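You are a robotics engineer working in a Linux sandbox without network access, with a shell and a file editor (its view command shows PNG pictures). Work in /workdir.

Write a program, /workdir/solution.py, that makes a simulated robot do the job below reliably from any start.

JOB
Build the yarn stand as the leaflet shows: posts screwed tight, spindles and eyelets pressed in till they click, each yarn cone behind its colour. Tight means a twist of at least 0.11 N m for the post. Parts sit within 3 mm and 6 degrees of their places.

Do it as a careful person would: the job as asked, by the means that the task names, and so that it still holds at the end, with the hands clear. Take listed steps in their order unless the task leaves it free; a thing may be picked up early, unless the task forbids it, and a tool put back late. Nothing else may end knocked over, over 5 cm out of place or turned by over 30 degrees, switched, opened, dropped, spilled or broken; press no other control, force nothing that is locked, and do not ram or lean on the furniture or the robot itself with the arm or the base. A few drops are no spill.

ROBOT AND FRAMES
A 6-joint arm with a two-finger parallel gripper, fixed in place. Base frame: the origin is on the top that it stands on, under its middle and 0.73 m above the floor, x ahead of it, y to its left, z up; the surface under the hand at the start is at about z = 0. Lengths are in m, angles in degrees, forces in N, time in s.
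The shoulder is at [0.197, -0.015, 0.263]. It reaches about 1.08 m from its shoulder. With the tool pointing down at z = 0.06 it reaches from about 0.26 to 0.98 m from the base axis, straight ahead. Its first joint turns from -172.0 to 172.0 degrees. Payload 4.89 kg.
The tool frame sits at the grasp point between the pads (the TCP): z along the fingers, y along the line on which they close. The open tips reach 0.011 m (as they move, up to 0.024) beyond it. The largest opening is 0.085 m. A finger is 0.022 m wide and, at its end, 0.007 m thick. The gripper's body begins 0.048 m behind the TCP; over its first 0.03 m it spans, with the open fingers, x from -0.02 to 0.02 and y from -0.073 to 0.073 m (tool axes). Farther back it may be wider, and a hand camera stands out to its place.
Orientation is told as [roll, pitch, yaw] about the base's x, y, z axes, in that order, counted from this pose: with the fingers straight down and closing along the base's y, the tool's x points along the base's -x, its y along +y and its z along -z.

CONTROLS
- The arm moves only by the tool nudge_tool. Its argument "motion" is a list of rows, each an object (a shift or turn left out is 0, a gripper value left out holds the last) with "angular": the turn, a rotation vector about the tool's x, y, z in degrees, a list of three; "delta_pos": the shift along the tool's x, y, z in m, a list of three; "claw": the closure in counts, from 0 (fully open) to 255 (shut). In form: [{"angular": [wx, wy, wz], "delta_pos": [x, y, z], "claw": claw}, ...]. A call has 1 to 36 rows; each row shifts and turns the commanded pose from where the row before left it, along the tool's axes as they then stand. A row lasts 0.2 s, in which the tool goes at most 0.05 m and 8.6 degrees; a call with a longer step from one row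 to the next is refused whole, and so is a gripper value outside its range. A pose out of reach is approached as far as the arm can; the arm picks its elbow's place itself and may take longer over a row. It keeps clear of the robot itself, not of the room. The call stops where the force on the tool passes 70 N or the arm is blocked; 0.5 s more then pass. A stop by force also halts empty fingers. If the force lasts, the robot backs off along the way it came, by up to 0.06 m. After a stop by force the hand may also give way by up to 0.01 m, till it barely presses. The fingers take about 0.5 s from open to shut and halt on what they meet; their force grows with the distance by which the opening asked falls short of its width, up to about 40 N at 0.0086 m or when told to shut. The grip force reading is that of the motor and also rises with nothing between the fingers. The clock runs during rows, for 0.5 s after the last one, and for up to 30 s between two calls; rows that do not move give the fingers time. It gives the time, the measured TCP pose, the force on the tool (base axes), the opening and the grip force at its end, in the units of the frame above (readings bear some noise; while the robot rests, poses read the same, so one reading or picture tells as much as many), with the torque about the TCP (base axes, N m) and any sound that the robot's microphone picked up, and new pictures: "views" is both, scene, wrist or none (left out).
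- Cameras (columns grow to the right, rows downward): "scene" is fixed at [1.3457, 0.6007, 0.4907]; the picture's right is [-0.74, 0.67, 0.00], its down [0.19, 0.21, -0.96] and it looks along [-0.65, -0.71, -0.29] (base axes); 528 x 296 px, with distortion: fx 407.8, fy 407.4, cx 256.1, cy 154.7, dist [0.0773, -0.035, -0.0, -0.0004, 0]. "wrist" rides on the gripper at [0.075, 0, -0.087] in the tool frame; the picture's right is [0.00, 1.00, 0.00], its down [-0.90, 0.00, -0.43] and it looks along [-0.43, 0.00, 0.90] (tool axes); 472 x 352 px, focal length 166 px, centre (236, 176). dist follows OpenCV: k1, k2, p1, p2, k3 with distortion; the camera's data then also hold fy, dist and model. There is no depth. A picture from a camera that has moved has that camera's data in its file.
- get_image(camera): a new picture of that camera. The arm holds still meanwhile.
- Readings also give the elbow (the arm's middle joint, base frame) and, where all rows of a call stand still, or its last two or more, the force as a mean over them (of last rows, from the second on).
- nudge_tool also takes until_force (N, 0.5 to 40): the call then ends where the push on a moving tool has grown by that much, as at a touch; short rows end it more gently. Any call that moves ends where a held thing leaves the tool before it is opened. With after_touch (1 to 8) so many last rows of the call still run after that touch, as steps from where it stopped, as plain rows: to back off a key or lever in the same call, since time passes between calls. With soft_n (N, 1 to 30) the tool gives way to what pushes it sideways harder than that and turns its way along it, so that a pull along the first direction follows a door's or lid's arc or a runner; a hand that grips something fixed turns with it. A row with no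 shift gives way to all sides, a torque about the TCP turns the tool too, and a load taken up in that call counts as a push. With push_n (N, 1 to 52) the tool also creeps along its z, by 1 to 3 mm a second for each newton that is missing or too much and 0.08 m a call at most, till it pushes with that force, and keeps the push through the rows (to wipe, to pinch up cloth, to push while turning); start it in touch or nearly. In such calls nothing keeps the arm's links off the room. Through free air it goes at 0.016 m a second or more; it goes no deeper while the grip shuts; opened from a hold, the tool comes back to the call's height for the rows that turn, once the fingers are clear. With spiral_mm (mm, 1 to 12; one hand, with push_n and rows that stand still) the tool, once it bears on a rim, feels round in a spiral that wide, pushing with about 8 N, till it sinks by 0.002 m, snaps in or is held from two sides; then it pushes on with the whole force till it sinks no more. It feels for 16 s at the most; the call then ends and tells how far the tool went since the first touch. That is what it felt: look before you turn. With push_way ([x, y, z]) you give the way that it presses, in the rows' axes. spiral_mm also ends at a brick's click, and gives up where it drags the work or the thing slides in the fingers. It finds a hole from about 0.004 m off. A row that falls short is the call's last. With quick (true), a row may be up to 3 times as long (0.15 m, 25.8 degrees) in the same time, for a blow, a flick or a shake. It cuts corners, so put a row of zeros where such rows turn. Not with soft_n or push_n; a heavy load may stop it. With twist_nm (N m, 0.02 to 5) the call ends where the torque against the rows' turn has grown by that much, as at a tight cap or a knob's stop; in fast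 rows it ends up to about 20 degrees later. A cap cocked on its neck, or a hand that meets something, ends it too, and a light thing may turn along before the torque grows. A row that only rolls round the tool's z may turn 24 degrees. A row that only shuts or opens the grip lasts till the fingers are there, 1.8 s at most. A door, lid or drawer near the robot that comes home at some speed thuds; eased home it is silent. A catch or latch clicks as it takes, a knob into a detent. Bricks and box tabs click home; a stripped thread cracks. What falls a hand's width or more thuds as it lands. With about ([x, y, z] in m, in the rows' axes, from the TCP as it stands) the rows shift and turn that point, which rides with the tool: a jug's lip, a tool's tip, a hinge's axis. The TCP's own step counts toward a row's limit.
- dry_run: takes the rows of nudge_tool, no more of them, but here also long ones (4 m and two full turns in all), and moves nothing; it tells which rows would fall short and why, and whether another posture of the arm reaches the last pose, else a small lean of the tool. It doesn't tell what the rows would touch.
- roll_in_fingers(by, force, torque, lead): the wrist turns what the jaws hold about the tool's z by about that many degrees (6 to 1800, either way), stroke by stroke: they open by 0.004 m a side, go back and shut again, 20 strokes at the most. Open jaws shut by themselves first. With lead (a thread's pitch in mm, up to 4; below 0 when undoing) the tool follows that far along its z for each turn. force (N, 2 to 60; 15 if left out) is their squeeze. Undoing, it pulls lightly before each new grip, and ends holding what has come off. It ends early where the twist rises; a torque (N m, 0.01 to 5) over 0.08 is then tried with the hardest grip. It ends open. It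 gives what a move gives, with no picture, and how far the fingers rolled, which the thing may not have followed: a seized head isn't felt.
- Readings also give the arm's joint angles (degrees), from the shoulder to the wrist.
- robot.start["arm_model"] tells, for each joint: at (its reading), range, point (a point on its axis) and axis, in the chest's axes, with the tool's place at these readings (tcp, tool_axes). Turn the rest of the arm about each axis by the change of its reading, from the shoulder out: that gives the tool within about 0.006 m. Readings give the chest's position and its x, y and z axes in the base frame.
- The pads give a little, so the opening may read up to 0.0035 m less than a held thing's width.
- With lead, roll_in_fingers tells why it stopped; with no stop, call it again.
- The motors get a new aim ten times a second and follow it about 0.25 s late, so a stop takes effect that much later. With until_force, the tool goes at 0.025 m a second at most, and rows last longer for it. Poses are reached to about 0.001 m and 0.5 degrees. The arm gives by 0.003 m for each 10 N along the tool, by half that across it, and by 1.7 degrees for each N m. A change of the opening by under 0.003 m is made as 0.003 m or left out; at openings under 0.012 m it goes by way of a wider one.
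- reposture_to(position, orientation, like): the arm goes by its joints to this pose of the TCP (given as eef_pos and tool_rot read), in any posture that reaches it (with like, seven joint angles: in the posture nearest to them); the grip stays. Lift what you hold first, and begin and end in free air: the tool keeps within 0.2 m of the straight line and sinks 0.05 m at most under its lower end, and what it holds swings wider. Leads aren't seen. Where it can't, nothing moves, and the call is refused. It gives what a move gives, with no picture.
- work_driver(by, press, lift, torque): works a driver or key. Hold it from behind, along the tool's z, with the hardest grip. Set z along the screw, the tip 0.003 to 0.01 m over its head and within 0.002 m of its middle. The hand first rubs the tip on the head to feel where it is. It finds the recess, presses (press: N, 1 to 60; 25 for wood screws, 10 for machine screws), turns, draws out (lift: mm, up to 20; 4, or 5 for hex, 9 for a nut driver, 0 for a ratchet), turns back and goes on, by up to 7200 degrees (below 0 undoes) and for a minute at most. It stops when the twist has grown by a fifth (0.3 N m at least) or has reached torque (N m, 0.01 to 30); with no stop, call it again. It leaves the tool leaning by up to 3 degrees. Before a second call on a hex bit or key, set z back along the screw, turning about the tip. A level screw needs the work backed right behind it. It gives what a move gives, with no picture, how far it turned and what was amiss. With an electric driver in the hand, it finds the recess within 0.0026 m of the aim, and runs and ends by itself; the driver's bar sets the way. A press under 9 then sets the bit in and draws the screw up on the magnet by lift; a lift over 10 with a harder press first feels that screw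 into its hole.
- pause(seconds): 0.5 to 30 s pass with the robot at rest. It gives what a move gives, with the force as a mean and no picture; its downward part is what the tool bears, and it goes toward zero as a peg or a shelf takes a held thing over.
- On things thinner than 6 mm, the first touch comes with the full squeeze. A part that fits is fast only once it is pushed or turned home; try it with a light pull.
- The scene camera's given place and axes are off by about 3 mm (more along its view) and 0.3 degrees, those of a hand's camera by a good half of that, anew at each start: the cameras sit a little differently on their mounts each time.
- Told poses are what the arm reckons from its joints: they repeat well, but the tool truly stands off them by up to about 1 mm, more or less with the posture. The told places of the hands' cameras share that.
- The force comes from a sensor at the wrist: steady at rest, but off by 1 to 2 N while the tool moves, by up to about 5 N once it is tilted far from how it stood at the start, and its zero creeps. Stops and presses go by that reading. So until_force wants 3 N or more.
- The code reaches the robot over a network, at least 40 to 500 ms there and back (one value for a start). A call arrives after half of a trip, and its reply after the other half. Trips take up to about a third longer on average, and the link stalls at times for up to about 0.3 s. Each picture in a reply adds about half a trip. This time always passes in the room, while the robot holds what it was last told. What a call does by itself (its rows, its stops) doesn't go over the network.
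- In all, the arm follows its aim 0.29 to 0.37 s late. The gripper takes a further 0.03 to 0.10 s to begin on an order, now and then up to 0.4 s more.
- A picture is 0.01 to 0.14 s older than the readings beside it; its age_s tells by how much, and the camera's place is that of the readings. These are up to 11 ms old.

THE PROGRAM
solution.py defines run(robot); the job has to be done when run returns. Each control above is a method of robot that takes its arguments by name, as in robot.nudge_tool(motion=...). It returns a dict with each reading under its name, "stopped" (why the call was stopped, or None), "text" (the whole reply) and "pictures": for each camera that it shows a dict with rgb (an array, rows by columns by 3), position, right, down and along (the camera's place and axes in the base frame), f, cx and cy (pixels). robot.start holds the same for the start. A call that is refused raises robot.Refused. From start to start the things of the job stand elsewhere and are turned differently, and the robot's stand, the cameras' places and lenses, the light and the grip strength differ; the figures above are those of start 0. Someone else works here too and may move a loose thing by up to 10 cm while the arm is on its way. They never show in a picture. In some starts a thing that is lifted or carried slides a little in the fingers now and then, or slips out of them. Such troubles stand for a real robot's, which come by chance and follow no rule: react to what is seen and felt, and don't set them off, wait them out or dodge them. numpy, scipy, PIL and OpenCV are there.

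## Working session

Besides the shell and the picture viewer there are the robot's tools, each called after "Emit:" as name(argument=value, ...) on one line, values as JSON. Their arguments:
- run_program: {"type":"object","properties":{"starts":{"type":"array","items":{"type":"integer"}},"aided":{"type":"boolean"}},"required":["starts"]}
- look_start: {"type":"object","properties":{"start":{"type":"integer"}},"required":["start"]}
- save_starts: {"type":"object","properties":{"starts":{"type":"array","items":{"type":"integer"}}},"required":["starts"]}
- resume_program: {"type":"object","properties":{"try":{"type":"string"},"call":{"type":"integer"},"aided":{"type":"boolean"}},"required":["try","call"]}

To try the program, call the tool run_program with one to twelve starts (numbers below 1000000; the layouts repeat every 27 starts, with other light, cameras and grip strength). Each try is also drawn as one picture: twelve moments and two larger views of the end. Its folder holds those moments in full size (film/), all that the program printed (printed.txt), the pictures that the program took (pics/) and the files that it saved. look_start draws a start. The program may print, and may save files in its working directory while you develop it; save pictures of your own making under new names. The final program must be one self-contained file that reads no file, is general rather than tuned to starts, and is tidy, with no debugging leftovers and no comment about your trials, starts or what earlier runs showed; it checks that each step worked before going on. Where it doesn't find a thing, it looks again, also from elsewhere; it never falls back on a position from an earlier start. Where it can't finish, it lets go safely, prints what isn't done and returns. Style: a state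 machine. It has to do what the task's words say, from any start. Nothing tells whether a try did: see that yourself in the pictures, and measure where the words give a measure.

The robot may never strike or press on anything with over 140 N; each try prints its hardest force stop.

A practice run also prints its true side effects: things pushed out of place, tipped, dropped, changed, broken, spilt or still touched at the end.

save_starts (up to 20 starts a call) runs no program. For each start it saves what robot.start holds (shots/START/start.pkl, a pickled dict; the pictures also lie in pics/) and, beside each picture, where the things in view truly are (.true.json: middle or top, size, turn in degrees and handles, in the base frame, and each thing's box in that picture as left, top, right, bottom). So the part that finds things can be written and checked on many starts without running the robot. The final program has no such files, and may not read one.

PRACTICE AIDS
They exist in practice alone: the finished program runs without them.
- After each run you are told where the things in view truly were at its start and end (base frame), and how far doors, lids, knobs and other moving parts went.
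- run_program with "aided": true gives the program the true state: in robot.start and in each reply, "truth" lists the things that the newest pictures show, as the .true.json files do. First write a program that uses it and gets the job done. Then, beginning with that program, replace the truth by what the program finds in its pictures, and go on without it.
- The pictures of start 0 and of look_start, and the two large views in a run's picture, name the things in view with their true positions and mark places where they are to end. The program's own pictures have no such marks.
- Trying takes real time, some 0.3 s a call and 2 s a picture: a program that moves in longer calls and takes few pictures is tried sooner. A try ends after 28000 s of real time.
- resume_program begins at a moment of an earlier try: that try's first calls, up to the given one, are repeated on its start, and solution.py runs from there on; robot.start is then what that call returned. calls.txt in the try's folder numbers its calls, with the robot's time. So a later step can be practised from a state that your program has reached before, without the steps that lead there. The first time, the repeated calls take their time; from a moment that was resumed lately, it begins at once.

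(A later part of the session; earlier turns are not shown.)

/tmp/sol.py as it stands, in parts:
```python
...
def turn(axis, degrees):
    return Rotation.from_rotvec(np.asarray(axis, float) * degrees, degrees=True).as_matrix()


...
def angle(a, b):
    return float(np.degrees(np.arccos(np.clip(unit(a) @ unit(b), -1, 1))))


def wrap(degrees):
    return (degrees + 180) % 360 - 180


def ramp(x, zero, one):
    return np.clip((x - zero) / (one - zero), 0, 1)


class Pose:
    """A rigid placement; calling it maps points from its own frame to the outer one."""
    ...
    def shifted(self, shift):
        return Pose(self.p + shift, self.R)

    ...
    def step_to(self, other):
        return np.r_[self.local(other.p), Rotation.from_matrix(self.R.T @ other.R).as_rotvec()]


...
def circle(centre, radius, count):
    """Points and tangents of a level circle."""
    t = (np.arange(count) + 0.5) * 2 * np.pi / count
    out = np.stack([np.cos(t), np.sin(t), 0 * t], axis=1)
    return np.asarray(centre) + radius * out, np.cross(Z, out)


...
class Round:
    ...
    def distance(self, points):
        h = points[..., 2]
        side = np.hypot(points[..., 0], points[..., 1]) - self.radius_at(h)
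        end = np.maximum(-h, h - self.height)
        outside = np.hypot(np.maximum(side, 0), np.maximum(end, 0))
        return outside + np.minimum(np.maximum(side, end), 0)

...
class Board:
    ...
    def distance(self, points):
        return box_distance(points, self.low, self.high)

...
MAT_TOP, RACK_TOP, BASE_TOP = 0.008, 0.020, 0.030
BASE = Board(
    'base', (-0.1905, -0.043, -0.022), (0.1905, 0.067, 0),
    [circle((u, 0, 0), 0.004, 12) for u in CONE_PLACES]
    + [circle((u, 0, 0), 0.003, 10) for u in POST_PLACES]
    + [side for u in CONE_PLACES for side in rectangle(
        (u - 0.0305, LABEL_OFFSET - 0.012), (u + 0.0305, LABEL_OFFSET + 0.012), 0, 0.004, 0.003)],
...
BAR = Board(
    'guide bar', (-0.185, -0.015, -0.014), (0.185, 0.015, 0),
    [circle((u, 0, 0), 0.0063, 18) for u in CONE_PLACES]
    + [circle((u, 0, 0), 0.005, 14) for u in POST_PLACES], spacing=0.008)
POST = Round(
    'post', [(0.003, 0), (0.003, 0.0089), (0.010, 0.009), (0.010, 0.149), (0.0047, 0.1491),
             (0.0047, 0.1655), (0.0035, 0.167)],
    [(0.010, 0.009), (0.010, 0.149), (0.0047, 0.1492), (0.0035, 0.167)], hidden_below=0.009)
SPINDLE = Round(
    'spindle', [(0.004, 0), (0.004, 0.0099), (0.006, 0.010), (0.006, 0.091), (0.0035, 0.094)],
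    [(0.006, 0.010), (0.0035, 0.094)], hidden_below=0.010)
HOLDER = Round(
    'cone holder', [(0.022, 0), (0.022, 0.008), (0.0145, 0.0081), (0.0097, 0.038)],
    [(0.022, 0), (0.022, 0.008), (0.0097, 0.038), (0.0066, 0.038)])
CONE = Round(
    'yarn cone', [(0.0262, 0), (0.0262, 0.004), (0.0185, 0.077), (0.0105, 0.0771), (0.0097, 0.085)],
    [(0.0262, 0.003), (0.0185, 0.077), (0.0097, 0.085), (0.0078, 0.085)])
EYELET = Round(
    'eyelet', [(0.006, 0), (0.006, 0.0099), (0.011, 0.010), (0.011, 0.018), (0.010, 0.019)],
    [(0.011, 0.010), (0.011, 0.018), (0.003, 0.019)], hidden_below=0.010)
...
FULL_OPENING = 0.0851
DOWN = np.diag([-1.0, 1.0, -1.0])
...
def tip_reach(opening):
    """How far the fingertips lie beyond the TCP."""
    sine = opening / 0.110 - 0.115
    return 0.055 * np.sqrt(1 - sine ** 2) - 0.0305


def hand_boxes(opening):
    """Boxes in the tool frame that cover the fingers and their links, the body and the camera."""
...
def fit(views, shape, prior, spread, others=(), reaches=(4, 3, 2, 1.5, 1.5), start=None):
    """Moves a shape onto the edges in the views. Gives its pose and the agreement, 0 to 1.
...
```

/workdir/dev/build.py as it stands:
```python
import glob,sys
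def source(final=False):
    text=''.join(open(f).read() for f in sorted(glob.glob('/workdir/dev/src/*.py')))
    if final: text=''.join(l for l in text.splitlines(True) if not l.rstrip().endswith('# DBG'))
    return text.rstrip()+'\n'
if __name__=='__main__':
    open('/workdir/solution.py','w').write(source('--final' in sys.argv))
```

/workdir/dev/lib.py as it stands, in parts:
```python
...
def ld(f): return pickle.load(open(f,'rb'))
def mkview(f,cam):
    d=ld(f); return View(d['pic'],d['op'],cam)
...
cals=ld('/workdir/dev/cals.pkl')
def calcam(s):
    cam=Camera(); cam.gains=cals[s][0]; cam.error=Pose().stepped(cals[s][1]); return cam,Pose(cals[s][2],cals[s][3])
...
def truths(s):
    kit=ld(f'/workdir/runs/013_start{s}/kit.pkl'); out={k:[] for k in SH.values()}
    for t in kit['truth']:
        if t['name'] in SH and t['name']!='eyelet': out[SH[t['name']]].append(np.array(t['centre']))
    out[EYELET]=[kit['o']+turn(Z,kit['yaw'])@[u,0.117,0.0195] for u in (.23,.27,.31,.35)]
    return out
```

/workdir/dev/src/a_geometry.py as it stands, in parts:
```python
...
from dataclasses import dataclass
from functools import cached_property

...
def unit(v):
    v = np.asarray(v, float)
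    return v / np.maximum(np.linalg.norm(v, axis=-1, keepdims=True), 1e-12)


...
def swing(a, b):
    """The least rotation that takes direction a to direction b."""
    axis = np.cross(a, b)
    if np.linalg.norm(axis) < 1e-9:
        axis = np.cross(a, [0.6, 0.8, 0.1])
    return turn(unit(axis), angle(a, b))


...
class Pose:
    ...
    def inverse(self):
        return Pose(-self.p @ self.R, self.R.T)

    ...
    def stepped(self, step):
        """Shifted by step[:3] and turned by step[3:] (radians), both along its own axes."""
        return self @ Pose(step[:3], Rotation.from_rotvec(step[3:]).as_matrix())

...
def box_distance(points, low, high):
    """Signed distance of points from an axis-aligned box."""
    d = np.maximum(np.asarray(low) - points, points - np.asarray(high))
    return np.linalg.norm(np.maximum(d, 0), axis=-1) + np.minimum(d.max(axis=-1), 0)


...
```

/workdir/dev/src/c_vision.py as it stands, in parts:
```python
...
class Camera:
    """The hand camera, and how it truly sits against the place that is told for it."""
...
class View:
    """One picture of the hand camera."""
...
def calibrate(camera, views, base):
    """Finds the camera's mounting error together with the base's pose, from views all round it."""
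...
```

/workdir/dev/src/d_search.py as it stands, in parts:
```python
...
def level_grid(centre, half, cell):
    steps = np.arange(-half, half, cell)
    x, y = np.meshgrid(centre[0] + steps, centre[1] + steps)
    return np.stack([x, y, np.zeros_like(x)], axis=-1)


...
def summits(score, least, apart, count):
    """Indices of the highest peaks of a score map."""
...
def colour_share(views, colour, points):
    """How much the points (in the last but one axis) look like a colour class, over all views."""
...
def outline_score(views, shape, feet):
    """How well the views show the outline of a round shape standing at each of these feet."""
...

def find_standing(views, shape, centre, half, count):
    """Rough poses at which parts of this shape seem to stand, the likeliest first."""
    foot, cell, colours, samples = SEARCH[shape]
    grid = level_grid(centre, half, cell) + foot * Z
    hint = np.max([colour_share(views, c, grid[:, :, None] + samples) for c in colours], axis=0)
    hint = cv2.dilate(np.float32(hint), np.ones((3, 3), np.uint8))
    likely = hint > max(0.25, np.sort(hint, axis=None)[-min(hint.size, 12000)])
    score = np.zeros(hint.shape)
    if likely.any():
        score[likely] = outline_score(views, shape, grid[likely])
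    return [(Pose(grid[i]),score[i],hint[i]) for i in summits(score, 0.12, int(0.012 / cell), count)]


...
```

```bash
cd /workdir && cat > dev/t_err.py <<'EOF'
from lib import *
for s in (4,9,18,1):
    cam,b=calcam(s); T=truths(s); kit=ld(f'runs/013_start{s}/kit.pkl'); print('==',s,b.p-kit['o'],cals[s][1][:3]*1000,np.degrees(cals[s][1][3:]))
    V=lambda names:[mkview(f'runs/013_start{s}/{n}.pkl',cam) for n in names]
    far=V(('high','c0','right','left','left2'))
    for sh,near in ((POST,('post0','post1')),(SPINDLE,('sp0','sp1')),(CONE,('cone0','cone1')),(EYELET,('cone1','eye'))):
        near=V(near); o=[]
        for x in T[sh][:3]:
            p=Pose(x-Z*sh.height/2)
            q,a=fit(far,sh,p,[0.003,0.003,0.002,0,0,0]); r,a2=fit(near,sh,p,[0.003,0.003,0.002,0,0,0])
            o.append(f'{np.round((q.p-p.p)*1000,1)} {np.round((r.p-p.p)*1000,1)} {a2:.2f} |')
        print('  ',sh.name,*o)
EOF
python dev/t_err.py
```

```text
== 4 [ 0.0027 -0.0044  0.0299] [-0.5344 -0.7543 -4.7357] [-0.119   0.2434 -0.2504]
   post [2.  0.6 0.3] [0.1 0.5 0.2] 0.84 | [ 2.2  0.7 -0.9] [0.7 0.7 0.5] 0.74 |
   spindle [-0.2  0.2  1.2] [-0.3  1.   1.1] 0.75 | [ 0.6 -0.9  0.1] [0.5 0.4 1.2] 0.91 | [-0.4  0.4  0.6] [-0.1  0.2  0.9] 0.65 |
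   yarn cone [1.7 1.9 2.7] [0.9 0.9 2.1] 0.69 | [0.7 1.1 2.9] [0.5 0.1 0.5] 0.80 | [1.8 1.9 2.9] [0.9 0.5 2. ] 0.79 |
   eyelet [ 1.4  1.5 -0.8] [ 0.2  0.9 -0.5] 0.85 | [0.1 1.6 1.1] [ 0.4  0.9 -0.7] 0.76 | [0.  1.7 0.9] [ 0.4  1.2 -0.1] 0.79 |
== 9 [ 0.0049 -0.0028  0.03  ] [ 2.5801  0.5125 -0.4992] [ 0.1212 -0.3682  0.1433]
   post [-1.2 -2.8 -0.3] [-0.1 -0.4  0.7] 0.68 | [-0.9 -3.3 -1.2] [ 0.4 -0.4  0.4] 0.70 |
   spindle [-0.6  0.3  0.9] [ 0.3 -1.  -0.1] 0.58 | [-1.   0.6  2.9] [-0.2 -1.4  0.2] 0.82 | [-1.  -0.  -0.1] [-0.3 -0.5 -0.1] 0.71 |
   yarn cone [-0.7 -3.9 -1.8] [0.4 0.2 2.5] 0.59 | [ 0.  -2.6  2.1] [0.7 0.4 2. ] 0.65 | [-0.4 -2.7  1.8] [-0.3  0.1  2.4] 0.80 |
   eyelet [ 0.4 -2.1 -0.4] [ 0.2 -0.  -1.1] 0.62 | [ 0.5 -1.1  0.2] [ 0.3 -0.2 -0.5] 0.70 | [ 0.4 -2.7 -0.3] [ 0.6 -0.6 -1. ] 0.70 |
== 18 [ 0.0053 -0.0006  0.03  ] [0.6904 3.0247 2.8133] [-0.0469 -0.2336 -0.2402]
   post [1.1 1.7 0.7] [0.4 1.5 0. ] 0.82 | [1.  1.6 0. ] [0.4 1.1 0.2] 0.82 |
   spindle [0.2 0.9 1.3] [0.4 1.1 0.9] 0.74 | [0.5 0.8 1.2] [0.7 1.3 1. ] 0.92 | [-0.2  0.9  0.1] [0.2 1.1 0.6] 0.77 |
   yarn cone [0.1 1.9 2. ] [-0.2  1.2  1.7] 0.65 | [0.1 2.  3. ] [0.7 1.5 1.7] 0.75 | [0.4 2.7 3. ] [0.5 1.8 2.7] 0.87 |
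   eyelet [-0.3  1.7  0.7] [-0.3  1.  -0.4] 0.75 | [0.3 1.6 0.3] [-0.3  1.  -0.3] 0.83 | [-0.1  1.7  0.6] [ 0.2  1.2 -1. ] 0.81 |
== 1 [ 0.0052 -0.0022  0.03  ] [ 1.7369 -1.7637 -0.9248] [-0.0029 -0.0029 -0.1569]
   post [ 0.3  0.  -0.2] [-0.   0.1 -0. ] 0.77 | [ 0.4 -0.  -0.1] [ 0.2  0.1 -0.2] 0.73 |
   spindle [-0.2 -0.2  0.7] [-0.  -0.2  2. ] 0.80 | [-0.4  0.1  1.5] [0.1 0.2 1. ] 0.89 | [-1.3 -0.2 -0.6] [ 0.2 -0.1  1.4] 0.80 |
   yarn cone [0.2 0.  1.2] [-0.3  0.2  2.1] 0.60 | [0.1 0.2 2.6] [-0.2 -0.5 -0. ] 0.69 | [0.2 0.5 2.5] [ 0.1 -0.1  1.7] 0.79 |
   eyelet [-0.  -0.1 -0.3] [-0.3 -0.2 -1.5] 0.77 | [ 0.4  0.6 -0.2] [ 0.1 -0.2 -1.3] 0.83 | [ 1.  -0.6 -1.2] [ 0.4 -0.1 -1.2] 0.76 |
```

```bash
cd /workdir && cat > dev/t_err.py <<'EOF'
from lib import *
for s in (9,4):
    cam,b=calcam(s); T=truths(s); kit=ld(f'runs/013_start{s}/kit.pkl'); K=turn(Z,kit['yaw'])
    print('==',s)
    for n in 'high c0 right c1 c2 c3 c4 c5 c6 post0 post1 cone0 cone1 left left2'.split():
        d=ld(f'runs/013_start{s}/{n}.pkl'); v=View(d['pic'],d['op'],cam)
        q,a=fit([v],BASE,b,[0.005,0.005,0,0,0,2]); o=[f'base {np.round(b.step_to(q)[:2]*1000,1)} {np.degrees(b.step_to(q)[5]):.2f} {a:.2f}']
        for sh,i in ((POST,0),(CONE,1),(EYELET,0),(SPINDLE,0)):
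            p=Pose(T[sh][i]-Z*sh.height/2); q,a=fit([v],sh,p,[0.005,0.005,0,0,0,0])
            o.append(f'{sh.name[:4]} {np.round((q.p-p.p)@K*1000,1)[:2]}' if a>0.45 else '-')
        print('%-6s'%n,'%.2f'%d['pic']['age_s'],np.round((v.tool.p-d['p'])*1000,1),*o)
EOF
python dev/t_err.py
```

```text
== 9
high   0.05 [-0.3 -0.4 -0.6] base [-1.7 -0.5] -0.03 0.76 post [-2.3 -2.5] yarn [ 1.2 -4. ] eyel [-1.4 -2.8] spin [-2.2  0.8]
c0     0.03 [-0.2 -0.5  0.2] base [-0.1 -0.2] 0.03 0.84 post [-0.5 -2.3] yarn [ 1.9 -2.8] eyel [ 0.3 -2.7] spin [-1.   0.4]
right  0.02 [-0.7 -0.5 -0.6] base [-0.6  1.9] 0.01 0.87 post [-0.6 -0.7] yarn [ 0.2 -0.8] eyel [-0.  -0.1] -
c1     0.02 [-0.5 -0.7 -0.4] base [-0.6 -0.2] 0.00 0.83 - yarn [ 2.1 -2.7] eyel [-0.5 -3.4] -
c2     0.03 [-0.2 -0.5 -0.4] base [-0.1 -0.1] 0.02 0.84 post [-0.6 -2.5] - - spin [ 4.5 -0.2]
c3     0.05 [-0.3 -0.1 -0.4] base [0.6 0.2] -0.02 0.82 - - - -
c4     0.03 [-0.5  0.  -0. ] base [ 0.1 -0. ] 0.06 0.82 - yarn [ 3.4 -3.1] - spin [-3.  1.]
c5     0.02 [-0.4 -0.3 -0.2] base [0.1 0.2] 0.02 0.83 - - - -
c6     0.04 [-0.  -0.6 -0.6] base [ 0.1 -0.1] -0.02 0.77 post [ 0.3 -2.1] yarn [ 2.6 -1.2] eyel [-1.1 -3.6] spin [-1.7  2.2]
post0  0.03 [-0.1 -0.2 -0.6] base [1.1 0.4] -0.05 0.71 post [ 0.3 -0.5] yarn [ 3.1 -0.6] - -
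post1  0.04 [-0.2 -0.  -0.5] base [0.7 0.9] -0.03 0.80 post [-0.  -0.9] yarn [ 1.1 -1.1] - -
cone0  0.04 [-0.1 -0.2 -0.1] base [-0.1  2.7] -0.03 0.78 post [0.  0.4] yarn [0.6 0.8] eyel [0.8 0.1] -
cone1  0.03 [-0.2 -0.2 -0.1] base [-0.9  1.7] 0.14 0.78 - yarn [-0.4 -0.5] - -
left   0.03 [-0.3 -0.5 -0.3] base [-1.3 -1.2] -0.04 0.82 post [-0.1 -3.9] yarn [ 2.1 -3.8] - spin [ 1.1 -0.9]
left2  0.03 [-0.3 -0.5 -0.5] base [ 0.3 -0.8] 0.14 0.69 - - - -
== 4
high   0.02 [ 0.2  0.8 -0. ] base [1.4 1.8] -0.05 0.84 post [1.6 2. ] yarn [4.4 2.4] eyel [1.9 2. ] spin [0.3 0.2]
c0     0.02 [ 0.1  0.7 -0.5] base [-0.1  0.1] 0.04 0.88 post [0.  0.9] yarn [0.6 1.3] eyel [-0.7  1.7] spin [-1.9 -0.7]
right  0.04 [ 0.2  0.3 -1.3] base [-0. -1.] 0.05 0.90 post [0.7 0.8] yarn [-0.   0.1] eyel [-0.3  1.6] -
c1     0.03 [ 0.5  0.7 -0.3] base [0.3 0.1] -0.01 0.93 - yarn [3.2 1.1] eyel [0.4 2.7] -
c2     0.04 [ 0.3  0.3 -0.2] base [0.2 0.2] 0.00 0.92 post [1.1 0.4] - - spin [-5.2  0.7]
c3     0.04 [ 0.   0.4 -0.2] base [ 0.1 -0.1] -0.02 0.88 - - - -
c4     0.04 [ 0.5  0.6 -0.4] base [0. 0.] -0.03 0.88 post [ 0.9 -0.1] - - spin [-4.  -0.5]
c5     0.04 [-0.   0.5 -0.2] base [-0.2 -0.1] -0.01 0.89 - - - -
c6     0.02 [-0.   0.6 -0.4] base [-0.1  0.2] 0.01 0.81 post [1.1 0.2] yarn [3.1 2.9] eyel [0.1 2.1] spin [-3.4  0.4]
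post0  0.03 [ 0.6  0.5 -0.1] base [-0.8  0.3] -0.04 0.73 post [-0.3  0.5] yarn [0.9 1.2] - -
post1  0.04 [0.2 0.4 0.1] base [-0.7 -0.4] -0.01 0.88 post [-0.2  0.3] yarn [-0.   0.7] - -
cone0  0.02 [0.5 0.3 0.1] base [-0.4 -0.7] 0.01 0.87 post [2.2 2.4] yarn [0.1 0.4] eyel [-0.6  0.8] -
cone1  0.04 [ 0.4  1.  -1.3] base [ 0.  -1.1] -0.03 0.80 post [2.  3.6] yarn [0.3 0.2] eyel [-0.5  0.8] -
left   0.02 [ 0.3  0.2 -0.8] base [0.3 1.1] -0.05 0.89 post [0.7 2.4] yarn [0.5 1.6] - spin [-0.6  0.4]
left2  0.04 [ 0.1  0.3 -0.4] base [-0.9  1.9] -0.01 0.78 - - - -
```

```bash
cd /workdir && cat > dev/t_cal.py <<'EOF'
from lib import *
out={}
for s in (1,4,5,6,9,17,18,20):
    cam,b=calcam(s); kit=ld(f'runs/013_start{s}/kit.pkl')
    V=lambda names:[mkview(f'runs/013_start{s}/{n}.pkl',cam) for n in names.split()]
    yaw=lambda p: wrap(np.degrees(np.arctan2(p.R[1,0],p.R[0,0]))-kit['yaw'])
    print('==',s)
    for names in ('high c0 right left','high c0 right left c3 c5','high c0 right left c3 c4 c5 c6','high c0 c1 c2 right left left2 cone0 c3 c4 c5 c6'):
        cam.error=Pose(); vs=V(names); b2,q=calibrate(cam,vs,b); e=Pose().step_to(cam.error)
        per=np.array([b2.step_to(fit([v],BASE,b2,[0.005,0.005,0,0,0,2])[0])[:2]*1000 for v in V('right left c3 c4 c5 c6 post1')])
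        print('  ',np.round((b2.p-kit['o'])*1000,1),'%.2f q %.2f'%(yaw(b2),q),np.round(e[:3]*1000,1),np.round(np.degrees(e[3:]),2),np.round(np.linalg.norm(per,axis=1),1))
    out[s]=(cam.gains,e,b2.p,b2.R)
pickle.dump(out,open('dev/cals.pkl','wb'))
EOF
python dev/t_cal.py
```

```text
== 1
   [ 5.1 -2.6 30. ] 0.00 q 0.90 [ 2.  -0.4 -1.3] [ 0.11 -0.06 -0.08] [0.3 0.3 0.5 0.7 0.7 1.8 0.8]
   [ 5.2 -2.3 30. ] 0.01 q 0.90 [ 1.9 -1.  -1. ] [ 0.08 -0.03 -0.07] [0.1 0.1 0.1 0.6 0.  0.7 0.5]
   [ 5.1 -2.2 30. ] 0.02 q 0.88 [ 1.8 -1.8 -1. ] [-0.02 -0.02 -0.07] [0.3 0.1 0.5 0.2 0.2 0.1 0.6]
   [ 5.1 -2.2 30. ] 0.03 q 0.87 [ 1.8 -1.8 -1. ] [-0.03 -0.03 -0.08] [0.3 0.1 0.4 0.4 0.2 0.1 0.4]
== 4
   [ 3.1 -4.3 29.8] -0.01 q 0.90 [ 0.3 -0.6 -5.1] [-0.05  0.09 -0.03] [0.2 0.4 0.9 0.4 0.7 0.7 0.3]
   [ 2.6 -4.4 29.8] -0.03 q 0.91 [ 0.   0.1 -4.5] [ 0.03  0.07 -0.01] [0.2 0.1 0.3 0.5 0.2 0.7 0.3]
   [ 2.6 -4.3 29.7] -0.02 q 0.90 [-0.  -0.6 -4.7] [-0.07  0.09 -0.01] [0.2 0.1 0.2 0.1 0.2 0.3 0.3]
   [ 2.7 -4.3 29.8] 0.00 q 0.89 [-0.  -0.7 -4.5] [-0.11  0.09 -0.02] [0.1 0.2 0.3 0.2 0.3 0.2 0.2]
== 5
   [ 4.8 -1.4 30.1] -0.09 q 0.78 [ 1.1 -0.3  1.2] [-0.07 -0.05  0.13] [0.1 0.2 1.  0.2 0.3 0.6 0.6]
   [ 5.1 -1.1 30.1] -0.05 q 0.77 [ 1.3 -1.2  1.1] [-0.17 -0.05  0.12] [0.1 0.1 1.1 0.5 0.2 0.4 0.7]
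   [ 4.9 -1.1 30.1] -0.04 q 0.76 [ 1.3 -0.7  1.2] [-0.1  -0.06  0.12] [0.3 0.1 1.  0.3 0.1 0.1 0.5]
   [ 5.  -1.1 30.1] -0.05 q 0.76 [ 1.4 -0.9  1.4] [-0.16 -0.09  0.13] [0.3 0.4 0.9 0.4 0.3 0.1 0.5]
== 6
   [ 5.1 -2.3 30. ] -0.04 q 0.87 [ 1.4 -0.1 -0.7] [-0.02  0.12  0.06] [0.2 0.4 0.6 0.2 1.3 1.1 0.9]
   [ 4.7 -2.3 30. ] -0.02 q 0.87 [ 0.6  0.9 -0. ] [0.15 0.18 0.09] [0.2 0.3 0.2 0.4 0.1 0.5 0.6]
   [ 4.7 -2.3 30. ] -0.02 q 0.86 [ 0.6  0.4 -0. ] [0.08 0.18 0.08] [0.3 0.3 0.4 0.2 0.2 0.2 0.6]
   [ 4.7 -2.3 30. ] -0.02 q 0.85 [0.6 0.4 0. ] [0.06 0.17 0.09] [0.3 0.3 0.4 0.2 0.3 0.2 0.5]
== 9
   [ 4.  -3.3 29.9] 0.04 q 0.83 [ 0.8  2.2 -0.3] [ 0.28 -0.1  -0.12] [0.3 0.1 1.8 0.7 2.1 2.3 0.4]
   [ 4.8 -2.5 30. ] 0.06 q 0.83 [ 1.7  0.1 -0.7] [ 0.05 -0.1  -0.15] [0.2 0.2 0.8 0.5 0.1 0.3 0.3]
   [ 4.8 -2.6 30. ] 0.05 q 0.82 [ 1.8  0.3 -0.7] [ 0.06 -0.13 -0.15] [0.3 0.3 0.8 0.4 0.3 0.2 0.3]
   [ 4.8 -2.7 30. ] 0.07 q 0.80 [ 1.8  0.2 -0.4] [ 0.04 -0.13 -0.17] [0.2 0.6 0.7 0.3 0.4 0.1 0.2]
== 17
   [ 4.6  1.9 29.8] 0.13 q 0.91 [-0.5  0.8 -2.9] [-0.05  0.15 -0.13] [0.4 0.5 1.3 0.2 0.9 1.6 0.2]
   [ 4.9  2.5 29.8] 0.10 q 0.91 [ 0.4  0.8 -3. ] [-0.03  0.12 -0.12] [0.5 0.5 0.3 0.4 0.  0.1 0.2]
   [ 5.   2.5 29.8] 0.11 q 0.90 [ 0.4  0.5 -3.1] [-0.09  0.12 -0.13] [0.5 0.5 0.3 0.2 0.2 0.1 0.2]
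   [ 5.   2.5 29.9] 0.08 q 0.90 [ 0.5  0.4 -3.1] [-0.12  0.11 -0.1 ] [0.4 0.7 0.2 0.2 0.3 0.1 0.2]
== 18
   [ 5.9 -0.1 30.1] 0.09 q 0.90 [1.1 1.8 2.3] [-0.16 -0.26 -0.11] [0.4 0.5 0.9 0.5 1.9 1.5 0.6]
   [ 5.2 -0.7 30.1] 0.04 q 0.90 [1.  3.6 2.9] [ 0.05 -0.32 -0.09] [0.2 0.5 0.  0.3 0.2 0.5 0.5]
   [ 5.3 -0.6 30.1] 0.05 q 0.89 [0.9 3.2 2.8] [-0.01 -0.29 -0.09] [0.2 0.5 0.1 0.  0.5 0.2 0.5]
   [ 5.3 -0.6 30.1] 0.00 q 0.89 [1.  3.  2.8] [-0.05 -0.33 -0.08] [0.4 0.4 0.1 0.  0.5 0.2 0.5]
== 20
   [ 4.7 -3.3 29.8] -0.08 q 0.87 [ 1.3  1.1 -3.6] [-0.1  -0.01 -0.02] [0.2 0.6 0.8 0.3 0.8 1.4 0.5]
   [ 4.6 -2.8 29.8] -0.05 q 0.87 [ 1.   0.7 -3.8] [-0.1   0.04 -0.01] [0.1 0.9 0.1 0.4 0.2 0.4 0.4]
   [ 4.6 -2.7 29.8] -0.04 q 0.86 [ 1.   0.1 -4. ] [-0.18  0.05 -0.02] [0.  1.  0.2 0.2 0.4 0.1 0.4]
   [ 4.5 -2.8 29.8] -0.05 q 0.86 [ 1.1 -0.  -3.9] [-0.23  0.03 -0.03] [0.2 0.8 0.2 0.1 0.3 0.1 0.3]
```

```bash
cd /workdir && python - <<'EOF'
p='dev/src/d_search.py'; s=open(p).read()
i=s.index("def find_standing")
s=s[:i]+'''def colour_hint(views, shape, feet):
    """How well the colours at and round these places suit a standing part of this shape."""
    return np.prod([ramp(colour_share(views, colour, feet[:, None] + points), zero, one)
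                    for colour, points, zero, one in CUES[shape]], axis=0)


def find_standing(views, shape, centre, half):
    """Poses at which parts of this shape stand, each with its agreement, the likeliest first."""
    cell = 0.002 if shape.radius < 0.015 else 0.003
    grid = level_grid(centre, half, cell) + FOOT_HEIGHT[shape] * Z
    feet = grid.reshape(-1, 3)
    score = colour_hint(views, shape, feet)
    likely = score > max(0.1, np.sort(score)[-min(len(score), 12000)])
    score[~likely] = 0
    if likely.any():
        score[likely] = np.sqrt(score[likely]) * outline_score(views, shape, feet[likely])
    peaks = summits(score.reshape(grid.shape[:2]), 0.12, int(0.006 / cell), 16)
    found = [fit_standing(views, shape, Pose(grid[i])) for i in peaks]
    found.sort(key=lambda f: -f[1])
    distinct = []
    for pose, quality in found:
        if all(np.linalg.norm(pose.p - other.p) > 1.6 * shape.radius + 0.008 for other, _ in distinct):
            distinct.append((pose, quality))
    return distinct


def fit_standing(views, shape, pose, others=()):
    """Fits a part that stands upright; a holder may also lean on the edge of the mat."""
    if shape is not HOLDER:
        return fit(views, shape, pose, (0.003, 0.003, 0.0003, 0, 0, 0), others, (3, 2, 1.5, 1.5))
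    spread = (0.004, 0.004, 0.004, 8, 8, 0)
    best = fit(views, shape, pose, spread, others)
    if best[1] < 0.75 and best[1] > 0.3:
        for heading in range(0, 360, 60):
            leaning = Pose(pose.p, turn(turn(Z, heading) @ X, 17))
            leaning = leaning.shifted(0.012 * (pose.axis - leaning.axis))
            best = max(best, fit(views, shape, leaning, spread, others), key=lambda f: f[1])
    return best


FOOT_HEIGHT = {POST: 0.011, SPINDLE: 0.010, HOLDER: 0.004, CONE: MAT_TOP, EYELET: 0.010}

# For each shape: a colour, points from its foot, and the shares of it that count as no and as yes.
CUES = {
    POST: [('tan', np.outer([0.03, 0.08, 0.13], Z), 0.4, 0.8)],
    SPINDLE: [('tan', circle(0.01 * Z, 0.010, 4)[0], 0.2, 0.5),
              ('tan', np.outer([0.03, 0.06, 0.09], Z), 0.9, 0.5)],
    HOLDER: [('green', np.outer([0.005, 0.02], Z), 0.3, 0.7)],
    CONE: [('tan', circle(0.085 * Z, 0.009, 4)[0], 0.02, 0.25)],
    EYELET: [('tan', circle(0.01 * Z, 0.015, 4)[0], 0.05, 0.3),
             ('white', circle(0.019 * Z, 0.007, 4)[0], 0.3, 0.7)],
}
'''
open(p,'w').write(s)
EOF
cat > dev/t_find.py <<'EOF'
from lib import *
for s in (1,4,5,6,9,17,18,20):
    cam,b=calcam(s); vs=[mkview(f'runs/013_start{s}/{n}.pkl',cam) for n in ('high','c0','right','left','left2')]
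    T=truths(s); print('==',s)
    for sh in T:
        t=time.time(); c=find_standing(vs,sh,b.p,0.6); t=time.time()-t
        o=[]
        for q,a in c[:len(T[sh])+2]:
            d=min(np.linalg.norm(q(Z*sh.height/2)-x) for x in T[sh])*1000
            o.append(('%.2f'%a)+(':%.1f'%d if d<8 else ':X')+('(%.0f)'%angle(q.axis,Z) if sh is HOLDER else ''))
        print('  %-11s %.1fs'%(sh.name,t),' '.join(o))
EOF
python dev/t_find.py
```

```text
== 1
  post        1.0s 0.80:0.5 0.76:0.5 0.30:X
  spindle     1.2s 0.86:0.3 0.81:0.3 0.79:1.1 0.79:0.6 0.49:X 0.47:X
  cone holder 3.2s 0.85:0.7(0) 0.84:0.4(0) 0.74:0.6(1) 0.69:0.6(1)
  yarn cone   0.8s 0.82:0.4 0.79:0.8 0.74:0.8 0.62:1.3 0.32:X 0.32:X
  eyelet      1.3s 0.68:0.3 0.67:0.5 0.60:0.1 0.59:1.2 0.40:X
== 4
  post        0.9s 0.82:1.0 0.81:0.6 0.34:X 0.32:X
  spindle     1.2s 0.91:0.4 0.85:0.7 0.83:0.8 0.80:1.0 0.52:X 0.46:X
  cone holder 2.8s 0.85:0.4(1) 0.79:0.8(15) 0.75:1.0(0) 0.54:0.2(0)
  yarn cone   0.8s 0.86:0.5 0.83:0.4 0.71:0.8 0.64:0.8 0.41:X 0.32:X
  eyelet      1.3s 0.72:0.4 0.67:0.6 0.65:0.9 0.55:4.5 0.49:X
== 5
  post        0.8s 0.64:0.8 0.62:0.8 0.44:X 0.43:X
  spindle     1.2s 0.74:0.7 0.70:1.3 0.63:1.5 0.56:1.7 0.38:X 0.38:X
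  cone holder 3.4s 0.67:3.2(9) 0.63:1.8(3) 0.60:2.4(5) 0.56:1.2(4) 0.49:X(17)
  yarn cone   0.8s 0.71:0.4 0.69:0.6 0.59:0.6 0.50:1.5 0.31:X
  eyelet      1.3s 0.70:0.8 0.63:0.1 0.60:0.5 0.55:0.7 0.45:X 0.41:X
== 6
  post        0.9s 0.83:0.9 0.81:1.2 0.40:X 0.39:X
  spindle     1.2s 0.81:0.6 0.81:0.6 0.80:0.5 0.80:0.6 0.51:X 0.49:X
  cone holder 2.8s 0.86:0.7(1) 0.77:1.0(1) 0.76:0.7(22) 0.75:0.6(1)
  yarn cone   0.8s 0.84:1.0 0.82:0.7 0.73:0.9 0.65:1.6 0.39:X 0.39:X
  eyelet      1.3s 0.74:0.6 0.71:1.1 0.66:0.8 0.58:0.8 0.47:X 0.45:X
== 9
  post        0.9s 0.77:1.1 0.72:1.4 0.26:X
  spindle     1.2s 0.71:1.9 0.70:1.3 0.67:1.4 0.59:1.6 0.47:X 0.46:X
  cone holder 3.5s 0.78:1.6(0) 0.70:2.8(4) 0.69:1.1(4) 0.63:1.6(0)
  yarn cone   0.8s 0.73:1.4 0.70:1.2 0.62:1.2 0.57:3.8 0.36:X
  eyelet      1.3s 0.76:1.2 0.74:1.0 0.72:1.5 0.54:1.5 0.41:X 0.41:X
== 17
  post        0.8s 0.85:0.6 0.78:0.4 0.41:X 0.38:X
  spindle     1.2s 0.87:0.5 0.86:0.7 0.81:0.7 0.77:0.2 0.49:X 0.46:X
  cone holder 2.3s 0.85:0.8(0) 0.80:2.2(1) 0.78:1.2(13) 0.60:4.2(1)
  yarn cone   0.8s 0.85:1.0 0.83:0.5 0.72:1.1 0.67:1.4 0.42:X 0.28:X
  eyelet      1.2s 0.85:0.8 0.83:0.5 0.78:0.8 0.77:0.5 0.44:X
== 18
  post        0.8s 0.84:1.1 0.81:1.0 0.36:X 0.32:X
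  spindle     1.2s 0.84:1.2 0.81:1.3 0.79:1.3 0.49:X 0.48:X 0.46:X
  cone holder 2.2s 0.88:1.5(0) 0.86:1.7(0) 0.81:2.8(4) 0.80:1.4(1)
  yarn cone   0.8s 0.84:1.2 0.82:1.3 0.74:1.7 0.67:1.2 0.41:X 0.39:X
  eyelet      1.3s 0.76:1.3 0.75:1.5 0.73:1.4 0.67:1.2 0.47:X 0.46:X
== 20
  post        0.8s 0.76:1.4 0.74:1.4 0.42:X 0.38:X
  spindle     1.2s 0.82:0.6 0.76:0.7 0.73:0.7 0.70:0.4 0.45:X 0.43:X
  cone holder 3.5s 0.81:1.1(0) 0.75:1.0(1) 0.71:0.9(13) 0.57:2.7(4)
  yarn cone   0.8s 0.78:1.5 0.77:1.3 0.67:1.5 0.55:2.4 0.36:X 0.34:X
  eyelet      1.3s 0.67:1.3 0.65:1.4 0.63:1.8 0.58:1.7 0.46:X 0.42:X
```

```bash
cd /workdir
cat > dev/src/e_arm.py <<'EOF'


# ---------------------------------------------------------------- the arm

SHOULDER = np.array([0.06, 0, 0.263])
SHORTEST_SPAN, LONGEST_SPAN = 0.15, 0.803       # from the shoulder to the forearm's end
ROLL_LIMIT = 166                                # of the last joint
GIVE = 0.0003                                   # of the arm along the tool, for each newton


def posture(tool):
    """The first and the last joint angle, and the arm's span, at a tool pose."""
    wrist = tool.p - 0.242 * tool.axis - SHOULDER
    first = np.arctan2(wrist[1], wrist[0]) - np.arcsin(min(0.134 / np.hypot(*wrist[:2]), 1))
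    side = np.array([-np.sin(first), np.cos(first), 0])
    out, ahead = unit(np.cross(tool.axis, side)), -tool.R[:, 0]
    last = np.arctan2(np.cross(out, ahead) @ tool.axis, out @ ahead)
    return np.degrees(first), np.degrees(last), np.linalg.norm(wrist - 0.1 * out - 0.127 * side)


def reachable(tool):
    _, last, span = posture(tool)
    return abs(last) < ROLL_LIMIT and SHORTEST_SPAN < span < LONGEST_SPAN


def within_reach(tool):
    """The pose, moved towards or away from the robot as far as it takes to be reached."""
    outward = unit((tool.p - SHOULDER) * [1, 1, 0])
    for _ in range(80):
        span = posture(tool)[2]
        if SHORTEST_SPAN < span < LONGEST_SPAN:
            break
        tool = tool.shifted(outward * (0.005 if span <= SHORTEST_SPAN else -0.005))
    return tool


def pointing(position, yaw, axis=-Z):
    return Pose(position, swing(-Z, axis) @ turn(Z, yaw) @ DOWN)


def yaw_of(tool):
    ahead = swing(tool.axis, -Z) @ -tool.R[:, 0]
    return np.degrees(np.arctan2(ahead[1], ahead[0]))


def between(a, b, stride=0.045, twist=8.0):
    """Poses on the way from a to b, turning the way round that the last joint allows."""
    (first_a, last_a, _), (first_b, last_b, _) = posture(a), posture(b)
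    spin = wrap(first_b - first_a) - (last_b - last_a)
    spin += wrap(yaw_of(b) - yaw_of(a) - spin)
    count = int(max(np.linalg.norm(b.p - a.p) / stride,
                    (abs(spin) + 1.3 * angle(a.axis, b.axis)) / twist)) + 1
    return [pointing(a.p + t * (b.p - a.p), yaw_of(a) + t * spin, unit(a.axis + t * (b.axis - a.axis)))
            for t in np.arange(1, count + 1) / count]


def rows_through(poses):
    steps = [a.step_to(b) for a, b in zip(poses, poses[1:])]
    return [{'delta_pos': s[:3].round(6).tolist(), 'angular': np.degrees(s[3:]).round(4).tolist()}
            for s in steps]


class Arm:
    """Moves the arm, and keeps its readings and the pose that it is commanded to (the aim)."""

    def __init__(self, robot):
        self.robot, self.camera, self.sounds = robot, Camera(), []
        self.read(robot.start)
        self.aim = self.pose
        self.shots = 0  # DBG

    def read(self, reply):
        attitude = Rotation.from_euler('xyz', reply['tool_rot'], degrees=True).as_matrix()
        self.pose = Pose(reply['eef_pos'], attitude @ DOWN)
        self.force = np.array(reply.get('mean force', reply['wrist_force']))
        self.torque = np.array(reply['ft_torque'])
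        self.opening, self.roll = reply['opening'], reply['joint angles'][-1]
        self.stopped = reply['stopped']
        if reply.get('heard'):
            self.sounds.append(str(reply['heard']))
        self.time, self.squeeze = reply['time'], reply['grasp_force']  # DBG
        if reply.get('heard') or (self.stopped and 'asked' not in self.stopped): print('   !', self.time, reply.get('heard'), self.stopped)  # DBG

    def look(self):
        reply = self.robot.get_image(camera='wrist')
        view = View(reply['pictures']['wrist'], self.opening, self.camera)
        self.shots += 1  # DBG
        view.number, view.truth = self.shots, reply.get('truth')  # DBG
        return view

    def follow(self, poses, opening=None, **options):
        """Runs through the poses, one row each. Tells whether it got to the end."""
        for first in range(0, len(poses), 36):
            part = poses[first:first + 36]
            rows = rows_through([self.aim] + part)
            if opening is not None:
                rows[0]['claw'] = self.claw(opening)
            self.read(self.robot.nudge_tool(motion=rows, **options))
            if self.stopped:
                self.aim = self.pose
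                return False
            self.aim = part[-1]
        return True

    def move(self, goal, stride=0.045, **options):
        return self.follow(between(self.aim, goal, stride), **options)

    def feel(self, shift, force, stride=0.005):
        """Shifts the tool until it meets that force. Tells whether it met something."""
        start = self.aim
        if self.move(start.shifted(shift), stride, until_force=force):
            return False
        if 'force on the tool changed' in self.stopped:
            way = unit(shift)
            self.aim = start.shifted(way * ((self.pose.p - start.p) @ way))
        return True

    def ease_aim(self, share=0.3):
        """In free air: draws the aim towards the measured pose, so that it can't drift away."""
        step = self.aim.step_to(self.pose)
        self.aim = self.pose if np.linalg.norm(step[:3]) > 0.004 else self.aim.stepped(share * step)

    def rest(self):
        self.read(self.robot.pause(seconds=0.5))

    def grip(self, opening):
        self.read(self.robot.nudge_tool(motion=[{'claw': self.claw(opening)}]))

    @staticmethod
    def claw(opening):
        return int(np.clip(round(255 * (1 - opening / FULL_OPENING)), 0, 255))

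    def can_follow(self, waypoints):
        poses = [self.aim]
        for goal in waypoints:
            poses += between(poses[-1], goal, 0.15, 45)
        try:
            reply = self.robot.dry_run(motion=rows_through(poses[:37]))
        except self.robot.Refused as refusal:
            print('   dry run refused', refusal)  # DBG
            return True
        if reply.get('would fall short'): print('   dry run', reply['text'][:300])  # DBG
        return not reply.get('would fall short')
EOF
cat > dev/src/f_plan.py <<'EOF'


# ---------------------------------------------------------------- keeping clear

TRAVEL_FLOOR = 0.125        # nothing that travels hangs lower, so it clears all but the posts


def sheet(corner, side_a, side_b, spacing=0.015):
    """Points all over a parallelogram."""
    a, b = (np.linspace(0, 1, int(np.linalg.norm(s) / spacing) + 2) for s in (side_a, side_b))
    return (corner + a[:, None, None] * side_a + b[:, None] * side_b).reshape(-1, 3)


ROBOT_PLATE = np.concatenate([sheet((-0.05, -0.215, z), 0.2 * X, 0.3 * Y) for z in (0.07, 0.085, 0.1)])
LEAFLET_ZONE = sheet((-0.215, -0.158, -BASE_TOP), 0.43 * X, np.array([0, -0.17, 0.28]))


@lru_cache(maxsize=64)
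def hand_solid(opening):
    lows, highs = np.array(hand_boxes(opening)).transpose(1, 0, 2)
    pick = np.array(np.meshgrid([0, 1], [0, 1], [0, 1])).reshape(3, -1).T
    return lows, highs, (lows[:, None] + pick * (highs - lows)[:, None]).reshape(-1, 3)


class Load:
    """What moves with the tool: the hand at some opening, and a part at its place in the hand."""

    def __init__(self, opening, shape=None, grip=None):
        self.lows, self.highs, self.corners = hand_solid(round(opening, 3))
        self.shape, self.grip = shape, grip
        if shape is not None:
            self.corners = np.concatenate([self.corners, grip(shape.skin)])

    def lowest(self, tool):
        return tool(self.corners)[:, 2].min()

    def clearance(self, tool, obstacles):
        local = tool.local(obstacles)
        near = local[(np.hypot(local[:, 0], local[:, 1]) < 0.15) & (local[:, 2] < 0.07)]
        gap = box_distance(near[:, None], self.lows, self.highs).min(initial=0.04)
        if self.shape is not None:
            gap = min(gap, self.shape.distance(self.grip.local(local)).min(initial=0.04))
        return gap

    def clearance_along(self, a, b, obstacles):
        return min(self.clearance(pose, obstacles) for pose in between(a, b, 0.02, 12))


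def plan_route(start, goal, load, obstacles):
    """Waypoints up, across and down to the goal, as low as is well clear of the obstacles."""
    ends = min(load.clearance(start, obstacles), load.clearance(goal, obstacles))
    best, best_margin = None, -1
    for floor in np.arange(TRAVEL_FLOOR, 0.3, 0.02):
        up, over = (within_reach(pose.shifted(max(floor - load.lowest(pose), 0) * Z))
                    for pose in (start, goal))
        legs = min(load.clearance_along(start, up, obstacles), load.clearance_along(goal, over, obstacles))
        across = min(load.clearance(up, obstacles), load.clearance_along(up, over, obstacles))
        margin = min(across - 0.025, legs - min(ends - 0.003, 0.010))
        if margin > best_margin:
            best, best_margin = [up, over, goal], margin
        if margin >= 0:
            break
    if best_margin < 0: print('   route margin %.3f' % best_margin)  # DBG
    return best


# ---------------------------------------------------------------- how each part is handled

@dataclass(frozen=True)
class Handling:
    tips: float         # height of the fingertips in the part's own frame
    width: float        # the opening when it is held
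    squeeze: float      # the opening that is asked for to hold it
    seat: float         # height of its origin over the base's top when it is built in
    entry: float        # height over the seat at which it would land on the rim
    inside: float       # height over the seat below which it has surely entered
    shallow: bool = False       # the fingertips come close to the surface that it rests on


HANDLING = {
    POST: Handling(0.115, 0.020, 0, -0.009, 0.009, 0.0063),
    SPINDLE: Handling(0.048, 0.012, 0, -0.010, 0.010, 0.0055),
    HOLDER: Handling(0.018, 0.024, 0.015, 0, 0.084, 0.070),
    CONE: Handling(0.0545, 0.0405, 0.036, 0.0085, 0.0755, 0.060),
    BAR: Handling(-0.0115, 0.030, 0, 0.154, 0.018, 0.011, shallow=True),
    EYELET: Handling(0.0118, 0.022, 0, 0.144, 0.010, 0.0055, shallow=True),
}


@dataclass
class Grasp:
    part: Pose          # the part, its y along the line on which the fingers close
    tool: Pose          # in the part's frame
    opening: float      # on the way in
    value: float = 0.0

    @property
    def pose(self):
        return self.part @ self.tool


def spins(shape):
    """The turns about its own axis that leave a part as it was."""
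    return [Pose(R=turn(Z, a)) for a in range(0, 360, 180 if shape is BAR else 10)]


def merit(tool, way_out, load, obstacles, roll):
    """How good a tool pose is, mainly as the room round it and along its way out."""
    if not (reachable(tool) and reachable(tool.shifted(0.04 * way_out))):
        return -1.0
    room = min(load.clearance(tool.shifted(d * way_out), obstacles) for d in (0, 0.025, 0.05, 0.09))
    return min(room, 0.02) + 0.1 * room - 1.5e-5 * abs(posture(tool)[1] - roll)


def plan_grasps(thing, obstacles, roll):
    """Ways to take a part, the best first."""
    how = HANDLING[thing.shape]
    obstacles = obstacles[np.linalg.norm(obstacles[:, :2] - thing.pose.p[:2], axis=1) < 0.25]
    options = [(0.0003 * abs(tilt) + 0.06 * abs(along) + (0.009 - spare), tilt, along, spare)
               for tilt in (0, 7, -7, 14, -14, 21, -21, 28, -28, 35, -35) for spare in (0.009, 0.0045)
               for along in ((0, 0.02, -0.02, 0.05, -0.05) if thing.shape is BAR else (0,))]
    grasps = []
    for cost, tilt, along, spare in sorted(options):
        if grasps and max(g.value for g in grasps) > 0.02 - cost:
            break
        R = turn(Y, tilt) @ DOWN
        tips = np.array([along, 0, how.tips + how.shallow * 0.011 * abs(np.sin(np.radians(tilt)))])
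        tool, opening = Pose(tips - tip_reach(how.width) * R[:, 2], R), how.width + 2 * spare + 0.002
        load = Load(opening)
        for spin in spins(thing.shape):
            grasp = Grasp(thing.pose @ spin, tool, opening)
            sunk = 0.002 - load.lowest(grasp.pose)
            if sunk < 0.006:
                grasp.tool = tool.shifted(-max(sunk, 0) * tool.axis)
                grasp.value = merit(grasp.pose, grasp.part.axis, load, obstacles, roll) - cost
                grasps.append(grasp)
    return sorted((g for g in grasps if g.value > -0.5), key=lambda g: -g.value)


def plan_placing(seat, shape, grip, opening, obstacles, roll):
    """The turn of a held part about its seat's axis that leaves the hand the most room."""
    load, entry = Load(opening), HANDLING[shape].entry
    obstacles = obstacles[np.linalg.norm(obstacles[:, :2] - seat.p[:2], axis=1) < 0.25]

    def value(spin):
        tool = seat @ spin @ grip.inverse()
        return merit(tool, Z, load, obstacles, roll) - (not reachable(tool.shifted((entry + 0.02) * Z)))

    best = max(spins(shape), key=value)
    print('   placing value %.4f' % value(best))  # DBG
    return best
EOF
sed -i 's/from functools import cached_property/from enum import Enum, auto\nfrom functools import cached_property, lru_cache/' dev/src/a_geometry.py
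cat > dev/t_plan.py <<'EOF'
from lib import *
import json
for s in range(27):
    T=json.load(open(glob.glob(f'shots/{s}/pics/*scene.true.json')[0])) if 0 else None
    break
print(glob.glob('shots/4/*'),glob.glob('shots/4/pics/*'))
print(open(glob.glob('shots/6/pics/*scene*true*')[0]).read()[:1500])
EOF
python dev/t_plan.py; ls runs/013_start1/pics | head -5; grep -n "dry\|fall short" -r runs/*/printed.txt | head -5 | cut -c1-400; grep -h "heard" runs/010_start0/printed.txt | cut -c1-300; grep -h "commanded" runs/0*/printed.txt | grep -o "stopped.*" | sort | uniq | head -8
```

```text
['shots/4/start.pkl', 'shots/4/pics'] ['shots/4/pics/000_wrist.true.json', 'shots/4/pics/000_scene.png', 'shots/4/pics/000_wrist.json', 'shots/4/pics/000_scene.json', 'shots/4/pics/000_scene.true.json', 'shots/4/pics/000_wrist.png']
{"time_s": 0.0, "things": [{"name": "cone holder", "centre": [0.452, -0.429, 0.027], "size": [0.044, 0.044, 0.038], "yaw": 125.0, "tilt": 0, "foot_top_z": [0.008, 0.046], "box": [257, 162, 271, 177]}, {"name": "yarn cone", "centre": [0.915, -0.392, 0.051], "size": [0.054, 0.051, 0.085], "yaw": 180.0, "tilt": 0, "foot_top_z": [0.008, 0.093], "box": [101, 186, 124, 228]}, {"name": "cone holder", "centre": [0.4, -0.155, 0.026], "size": [0.044, 0.044, 0.038], "yaw": 6.0, "tilt": 22, "foot_top_z": [-0.001, 0.052], "box": [340, 183, 357, 203]}, {"name": "yarn cone", "centre": [0.83, -0.292, 0.051], "size": [0.054, 0.051, 0.085], "yaw": 180.0, "tilt": 0, "foot_top_z": [0.008, 0.093], "box": [159, 189, 185, 231]}, {"name": "cone holder", "centre": [0.168, -0.396, 0.019], "size": [0.044, 0.044, 0.038], "yaw": -16.0, "tilt": 0, "foot_top_z": [0.0, 0.038], "box": [328, 151, 342, 165]}, {"name": "yarn cone", "centre": [0.83, -0.392, 0.051], "size": [0.054, 0.051, 0.085],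 "yaw": 180.0, "tilt": 0, "foot_top_z": [0.008, 0.093], "box": [139, 177, 161, 216]}, {"name": "cone holder", "centre": [0.224, -0.281, 0.027], "size": [0.044, 0.044, 0.038], "yaw": 21.0, "tilt": 0, "foot_top_z": [0.008, 0.046], "box": [346, 159, 361, 174]}, {"name": "yarn cone", "centre": [0.915, -0.292, 0.051], "size": [0.054, 0.051, 0.085], "yaw": 180.0, "tilt": 0, "foot_top_z": [0.008, 0.093], "box": [119, 199, 148, 245]}, {"name": "guide bar", "centre": [0.706, -0.153, 0.012], "size": [0.37, 0.03, 0.014], "yaw": 0.0,
000_scene.json
000_scene.png
000_wrist.json
000_wrist.png
003_wrist.json
runs/004_start0/printed.txt:32:{'stopped': None, 'text': 'would fall short: row 1 (row 1: joint 3 at its end (1 is at the shoulder); short by 0.149 m and 0.0 degrees; no clear posture reaches the last pose from here)', 'would fall short': 'row 1 (row 1: joint 3 at its end (1 is at the shoulder); short by 0.149 m and 0.0 degrees; no clear posture reaches the last pose from here)', 'truth': [{'name'
press 147.0 [0.5054, -0.3297, 0.0978] [0.1, 0.0, -89.9] F [-3.2, 5.4, 20.4] T [0.12, 0.12, 0.01] op 0.0121 40.0 j7 39.3  {'heard': 'snap'}
stopped in row 10: the force on the tool changed by as much as was asked; the commanded po {'stopped in row 10': "the force on the tool changed by as much as was asked; the commanded pose now lies on the row's line, as far along as the tool got"}
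stopped in row 13: the force on the tool changed by as much as was asked; the commanded pose now lies on the row's line, as far along as the tool got
stopped in row 13: the force on the tool changed by as much as was asked; the commanded pose now lies on the row's line, as far along as the tool got j [-37.8, 37.4, 0.0, 79.2, 116.7, 89.8, 52.0]
stopped in row 15: the force on the tool changed by as much as was asked; the commanded po {'stopped in row 15': "the force on the tool changed by as much as was asked; the commanded pose now lies on the row's line, as far along as the tool got"}
stopped in row 21: the force on the tool changed by as much as was asked; the commanded po {'stopped in row 21': "the force on the tool changed by as much as was asked; the commanded pose now lies on the row's line, as far along as the tool got"}
stopped in row 26: the torque grew by the amount asked; the commanded pose is now the meas {'stopped in row 26': 'the torque grew by the amount asked; the commanded pose is now the measured one'}
stopped in row 3: the force on the tool changed by as much as was asked; the commanded pos {'stopped in row 3': "the force on the tool changed by as much as was asked; the commanded pose now lies on the row's line, as far along as the tool got"}
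stopped in row 6: the force on the tool changed by as much as was asked; the commanded pos {'stopped in row 6': "the force on the tool changed by as much as was asked; the commanded pose now lies on the row's line, as far along as the tool got"}
```

```bash
cd /workdir && grep -h -o "'would fall short': .\{0,120\}" runs/*/printed.txt | head; grep -h -i "fall short\|dry" runs/*/printed.txt | cut -c1-200 | head; sed -n 28,36p runs/004_start0/printed.txt | cut -c1-260; grep -h -i "dry" runs/*/calls.txt | head -3
```

```text
'would fall short': 'row 1 (row 1: joint 3 at its end (1 is at the shoulder); short by 0.149 m and 0.0 degrees; no clear posture reaches the
{'stopped': None, 'text': 'would fall short: row 1 (row 1: joint 3 at its end (1 is at the shoulder); short by 0.149 m and 0.0 degrees; no clear posture reaches the last pose from here)', 'would fall 
 t 25.7 p [0.8205, -0.2407, 0.2005] [0.0, 0.0, -90.2] F [0.1, -0.2, -0.7] T [0.01, -0.01, 0.0] op 0.0851 0.0 stop None j [-27.2, 46.9, 0.0, 59.5, 106.4, 90.0, 63.0]
 t 27.1 p [0.8202, -0.2211, 0.0706] [0.1, 0.0, -89.8] F [0.0, 0.2, 0.0] T [-0.02, -0.01, 0.0] op 0.0851 0.1 stop None j [-26.0, 53.9, 0.0, 66.9, 121.0, 89.9, 63.8]
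 t 28.8 p [0.8196, -0.2392, 0.2003] [0.3, 0.0, -90.3] F [-0.1, 0.2, 0.0] T [-0.04, -0.01, 0.0] op 0.0851 0.1 stop None j [-27.2, 46.6, 0.0, 60.2, 107.0, 89.8, 63.1]
 t 32.5 p [0.2654, -0.3005, 0.2014] [0.0, -0.1, -89.7] F [0.1, 0.5, 0.0] T [-0.06, 0.02, -0.01] op 0.0851 0.0 stop None j [-77.2, -9.9, 0.0, 137.3, 127.5, 90.0, 12.5]
{'stopped': None, 'text': 'would fall short: row 1 (row 1: joint 3 at its end (1 is at the shoulder); short by 0.149 m and 0.0 degrees; no clear posture reaches the last pose from here)', 'would fall short': 'row 1 (row 1: joint 3 at its end (1 is at the shoul
35 32.8 s dry_run
```

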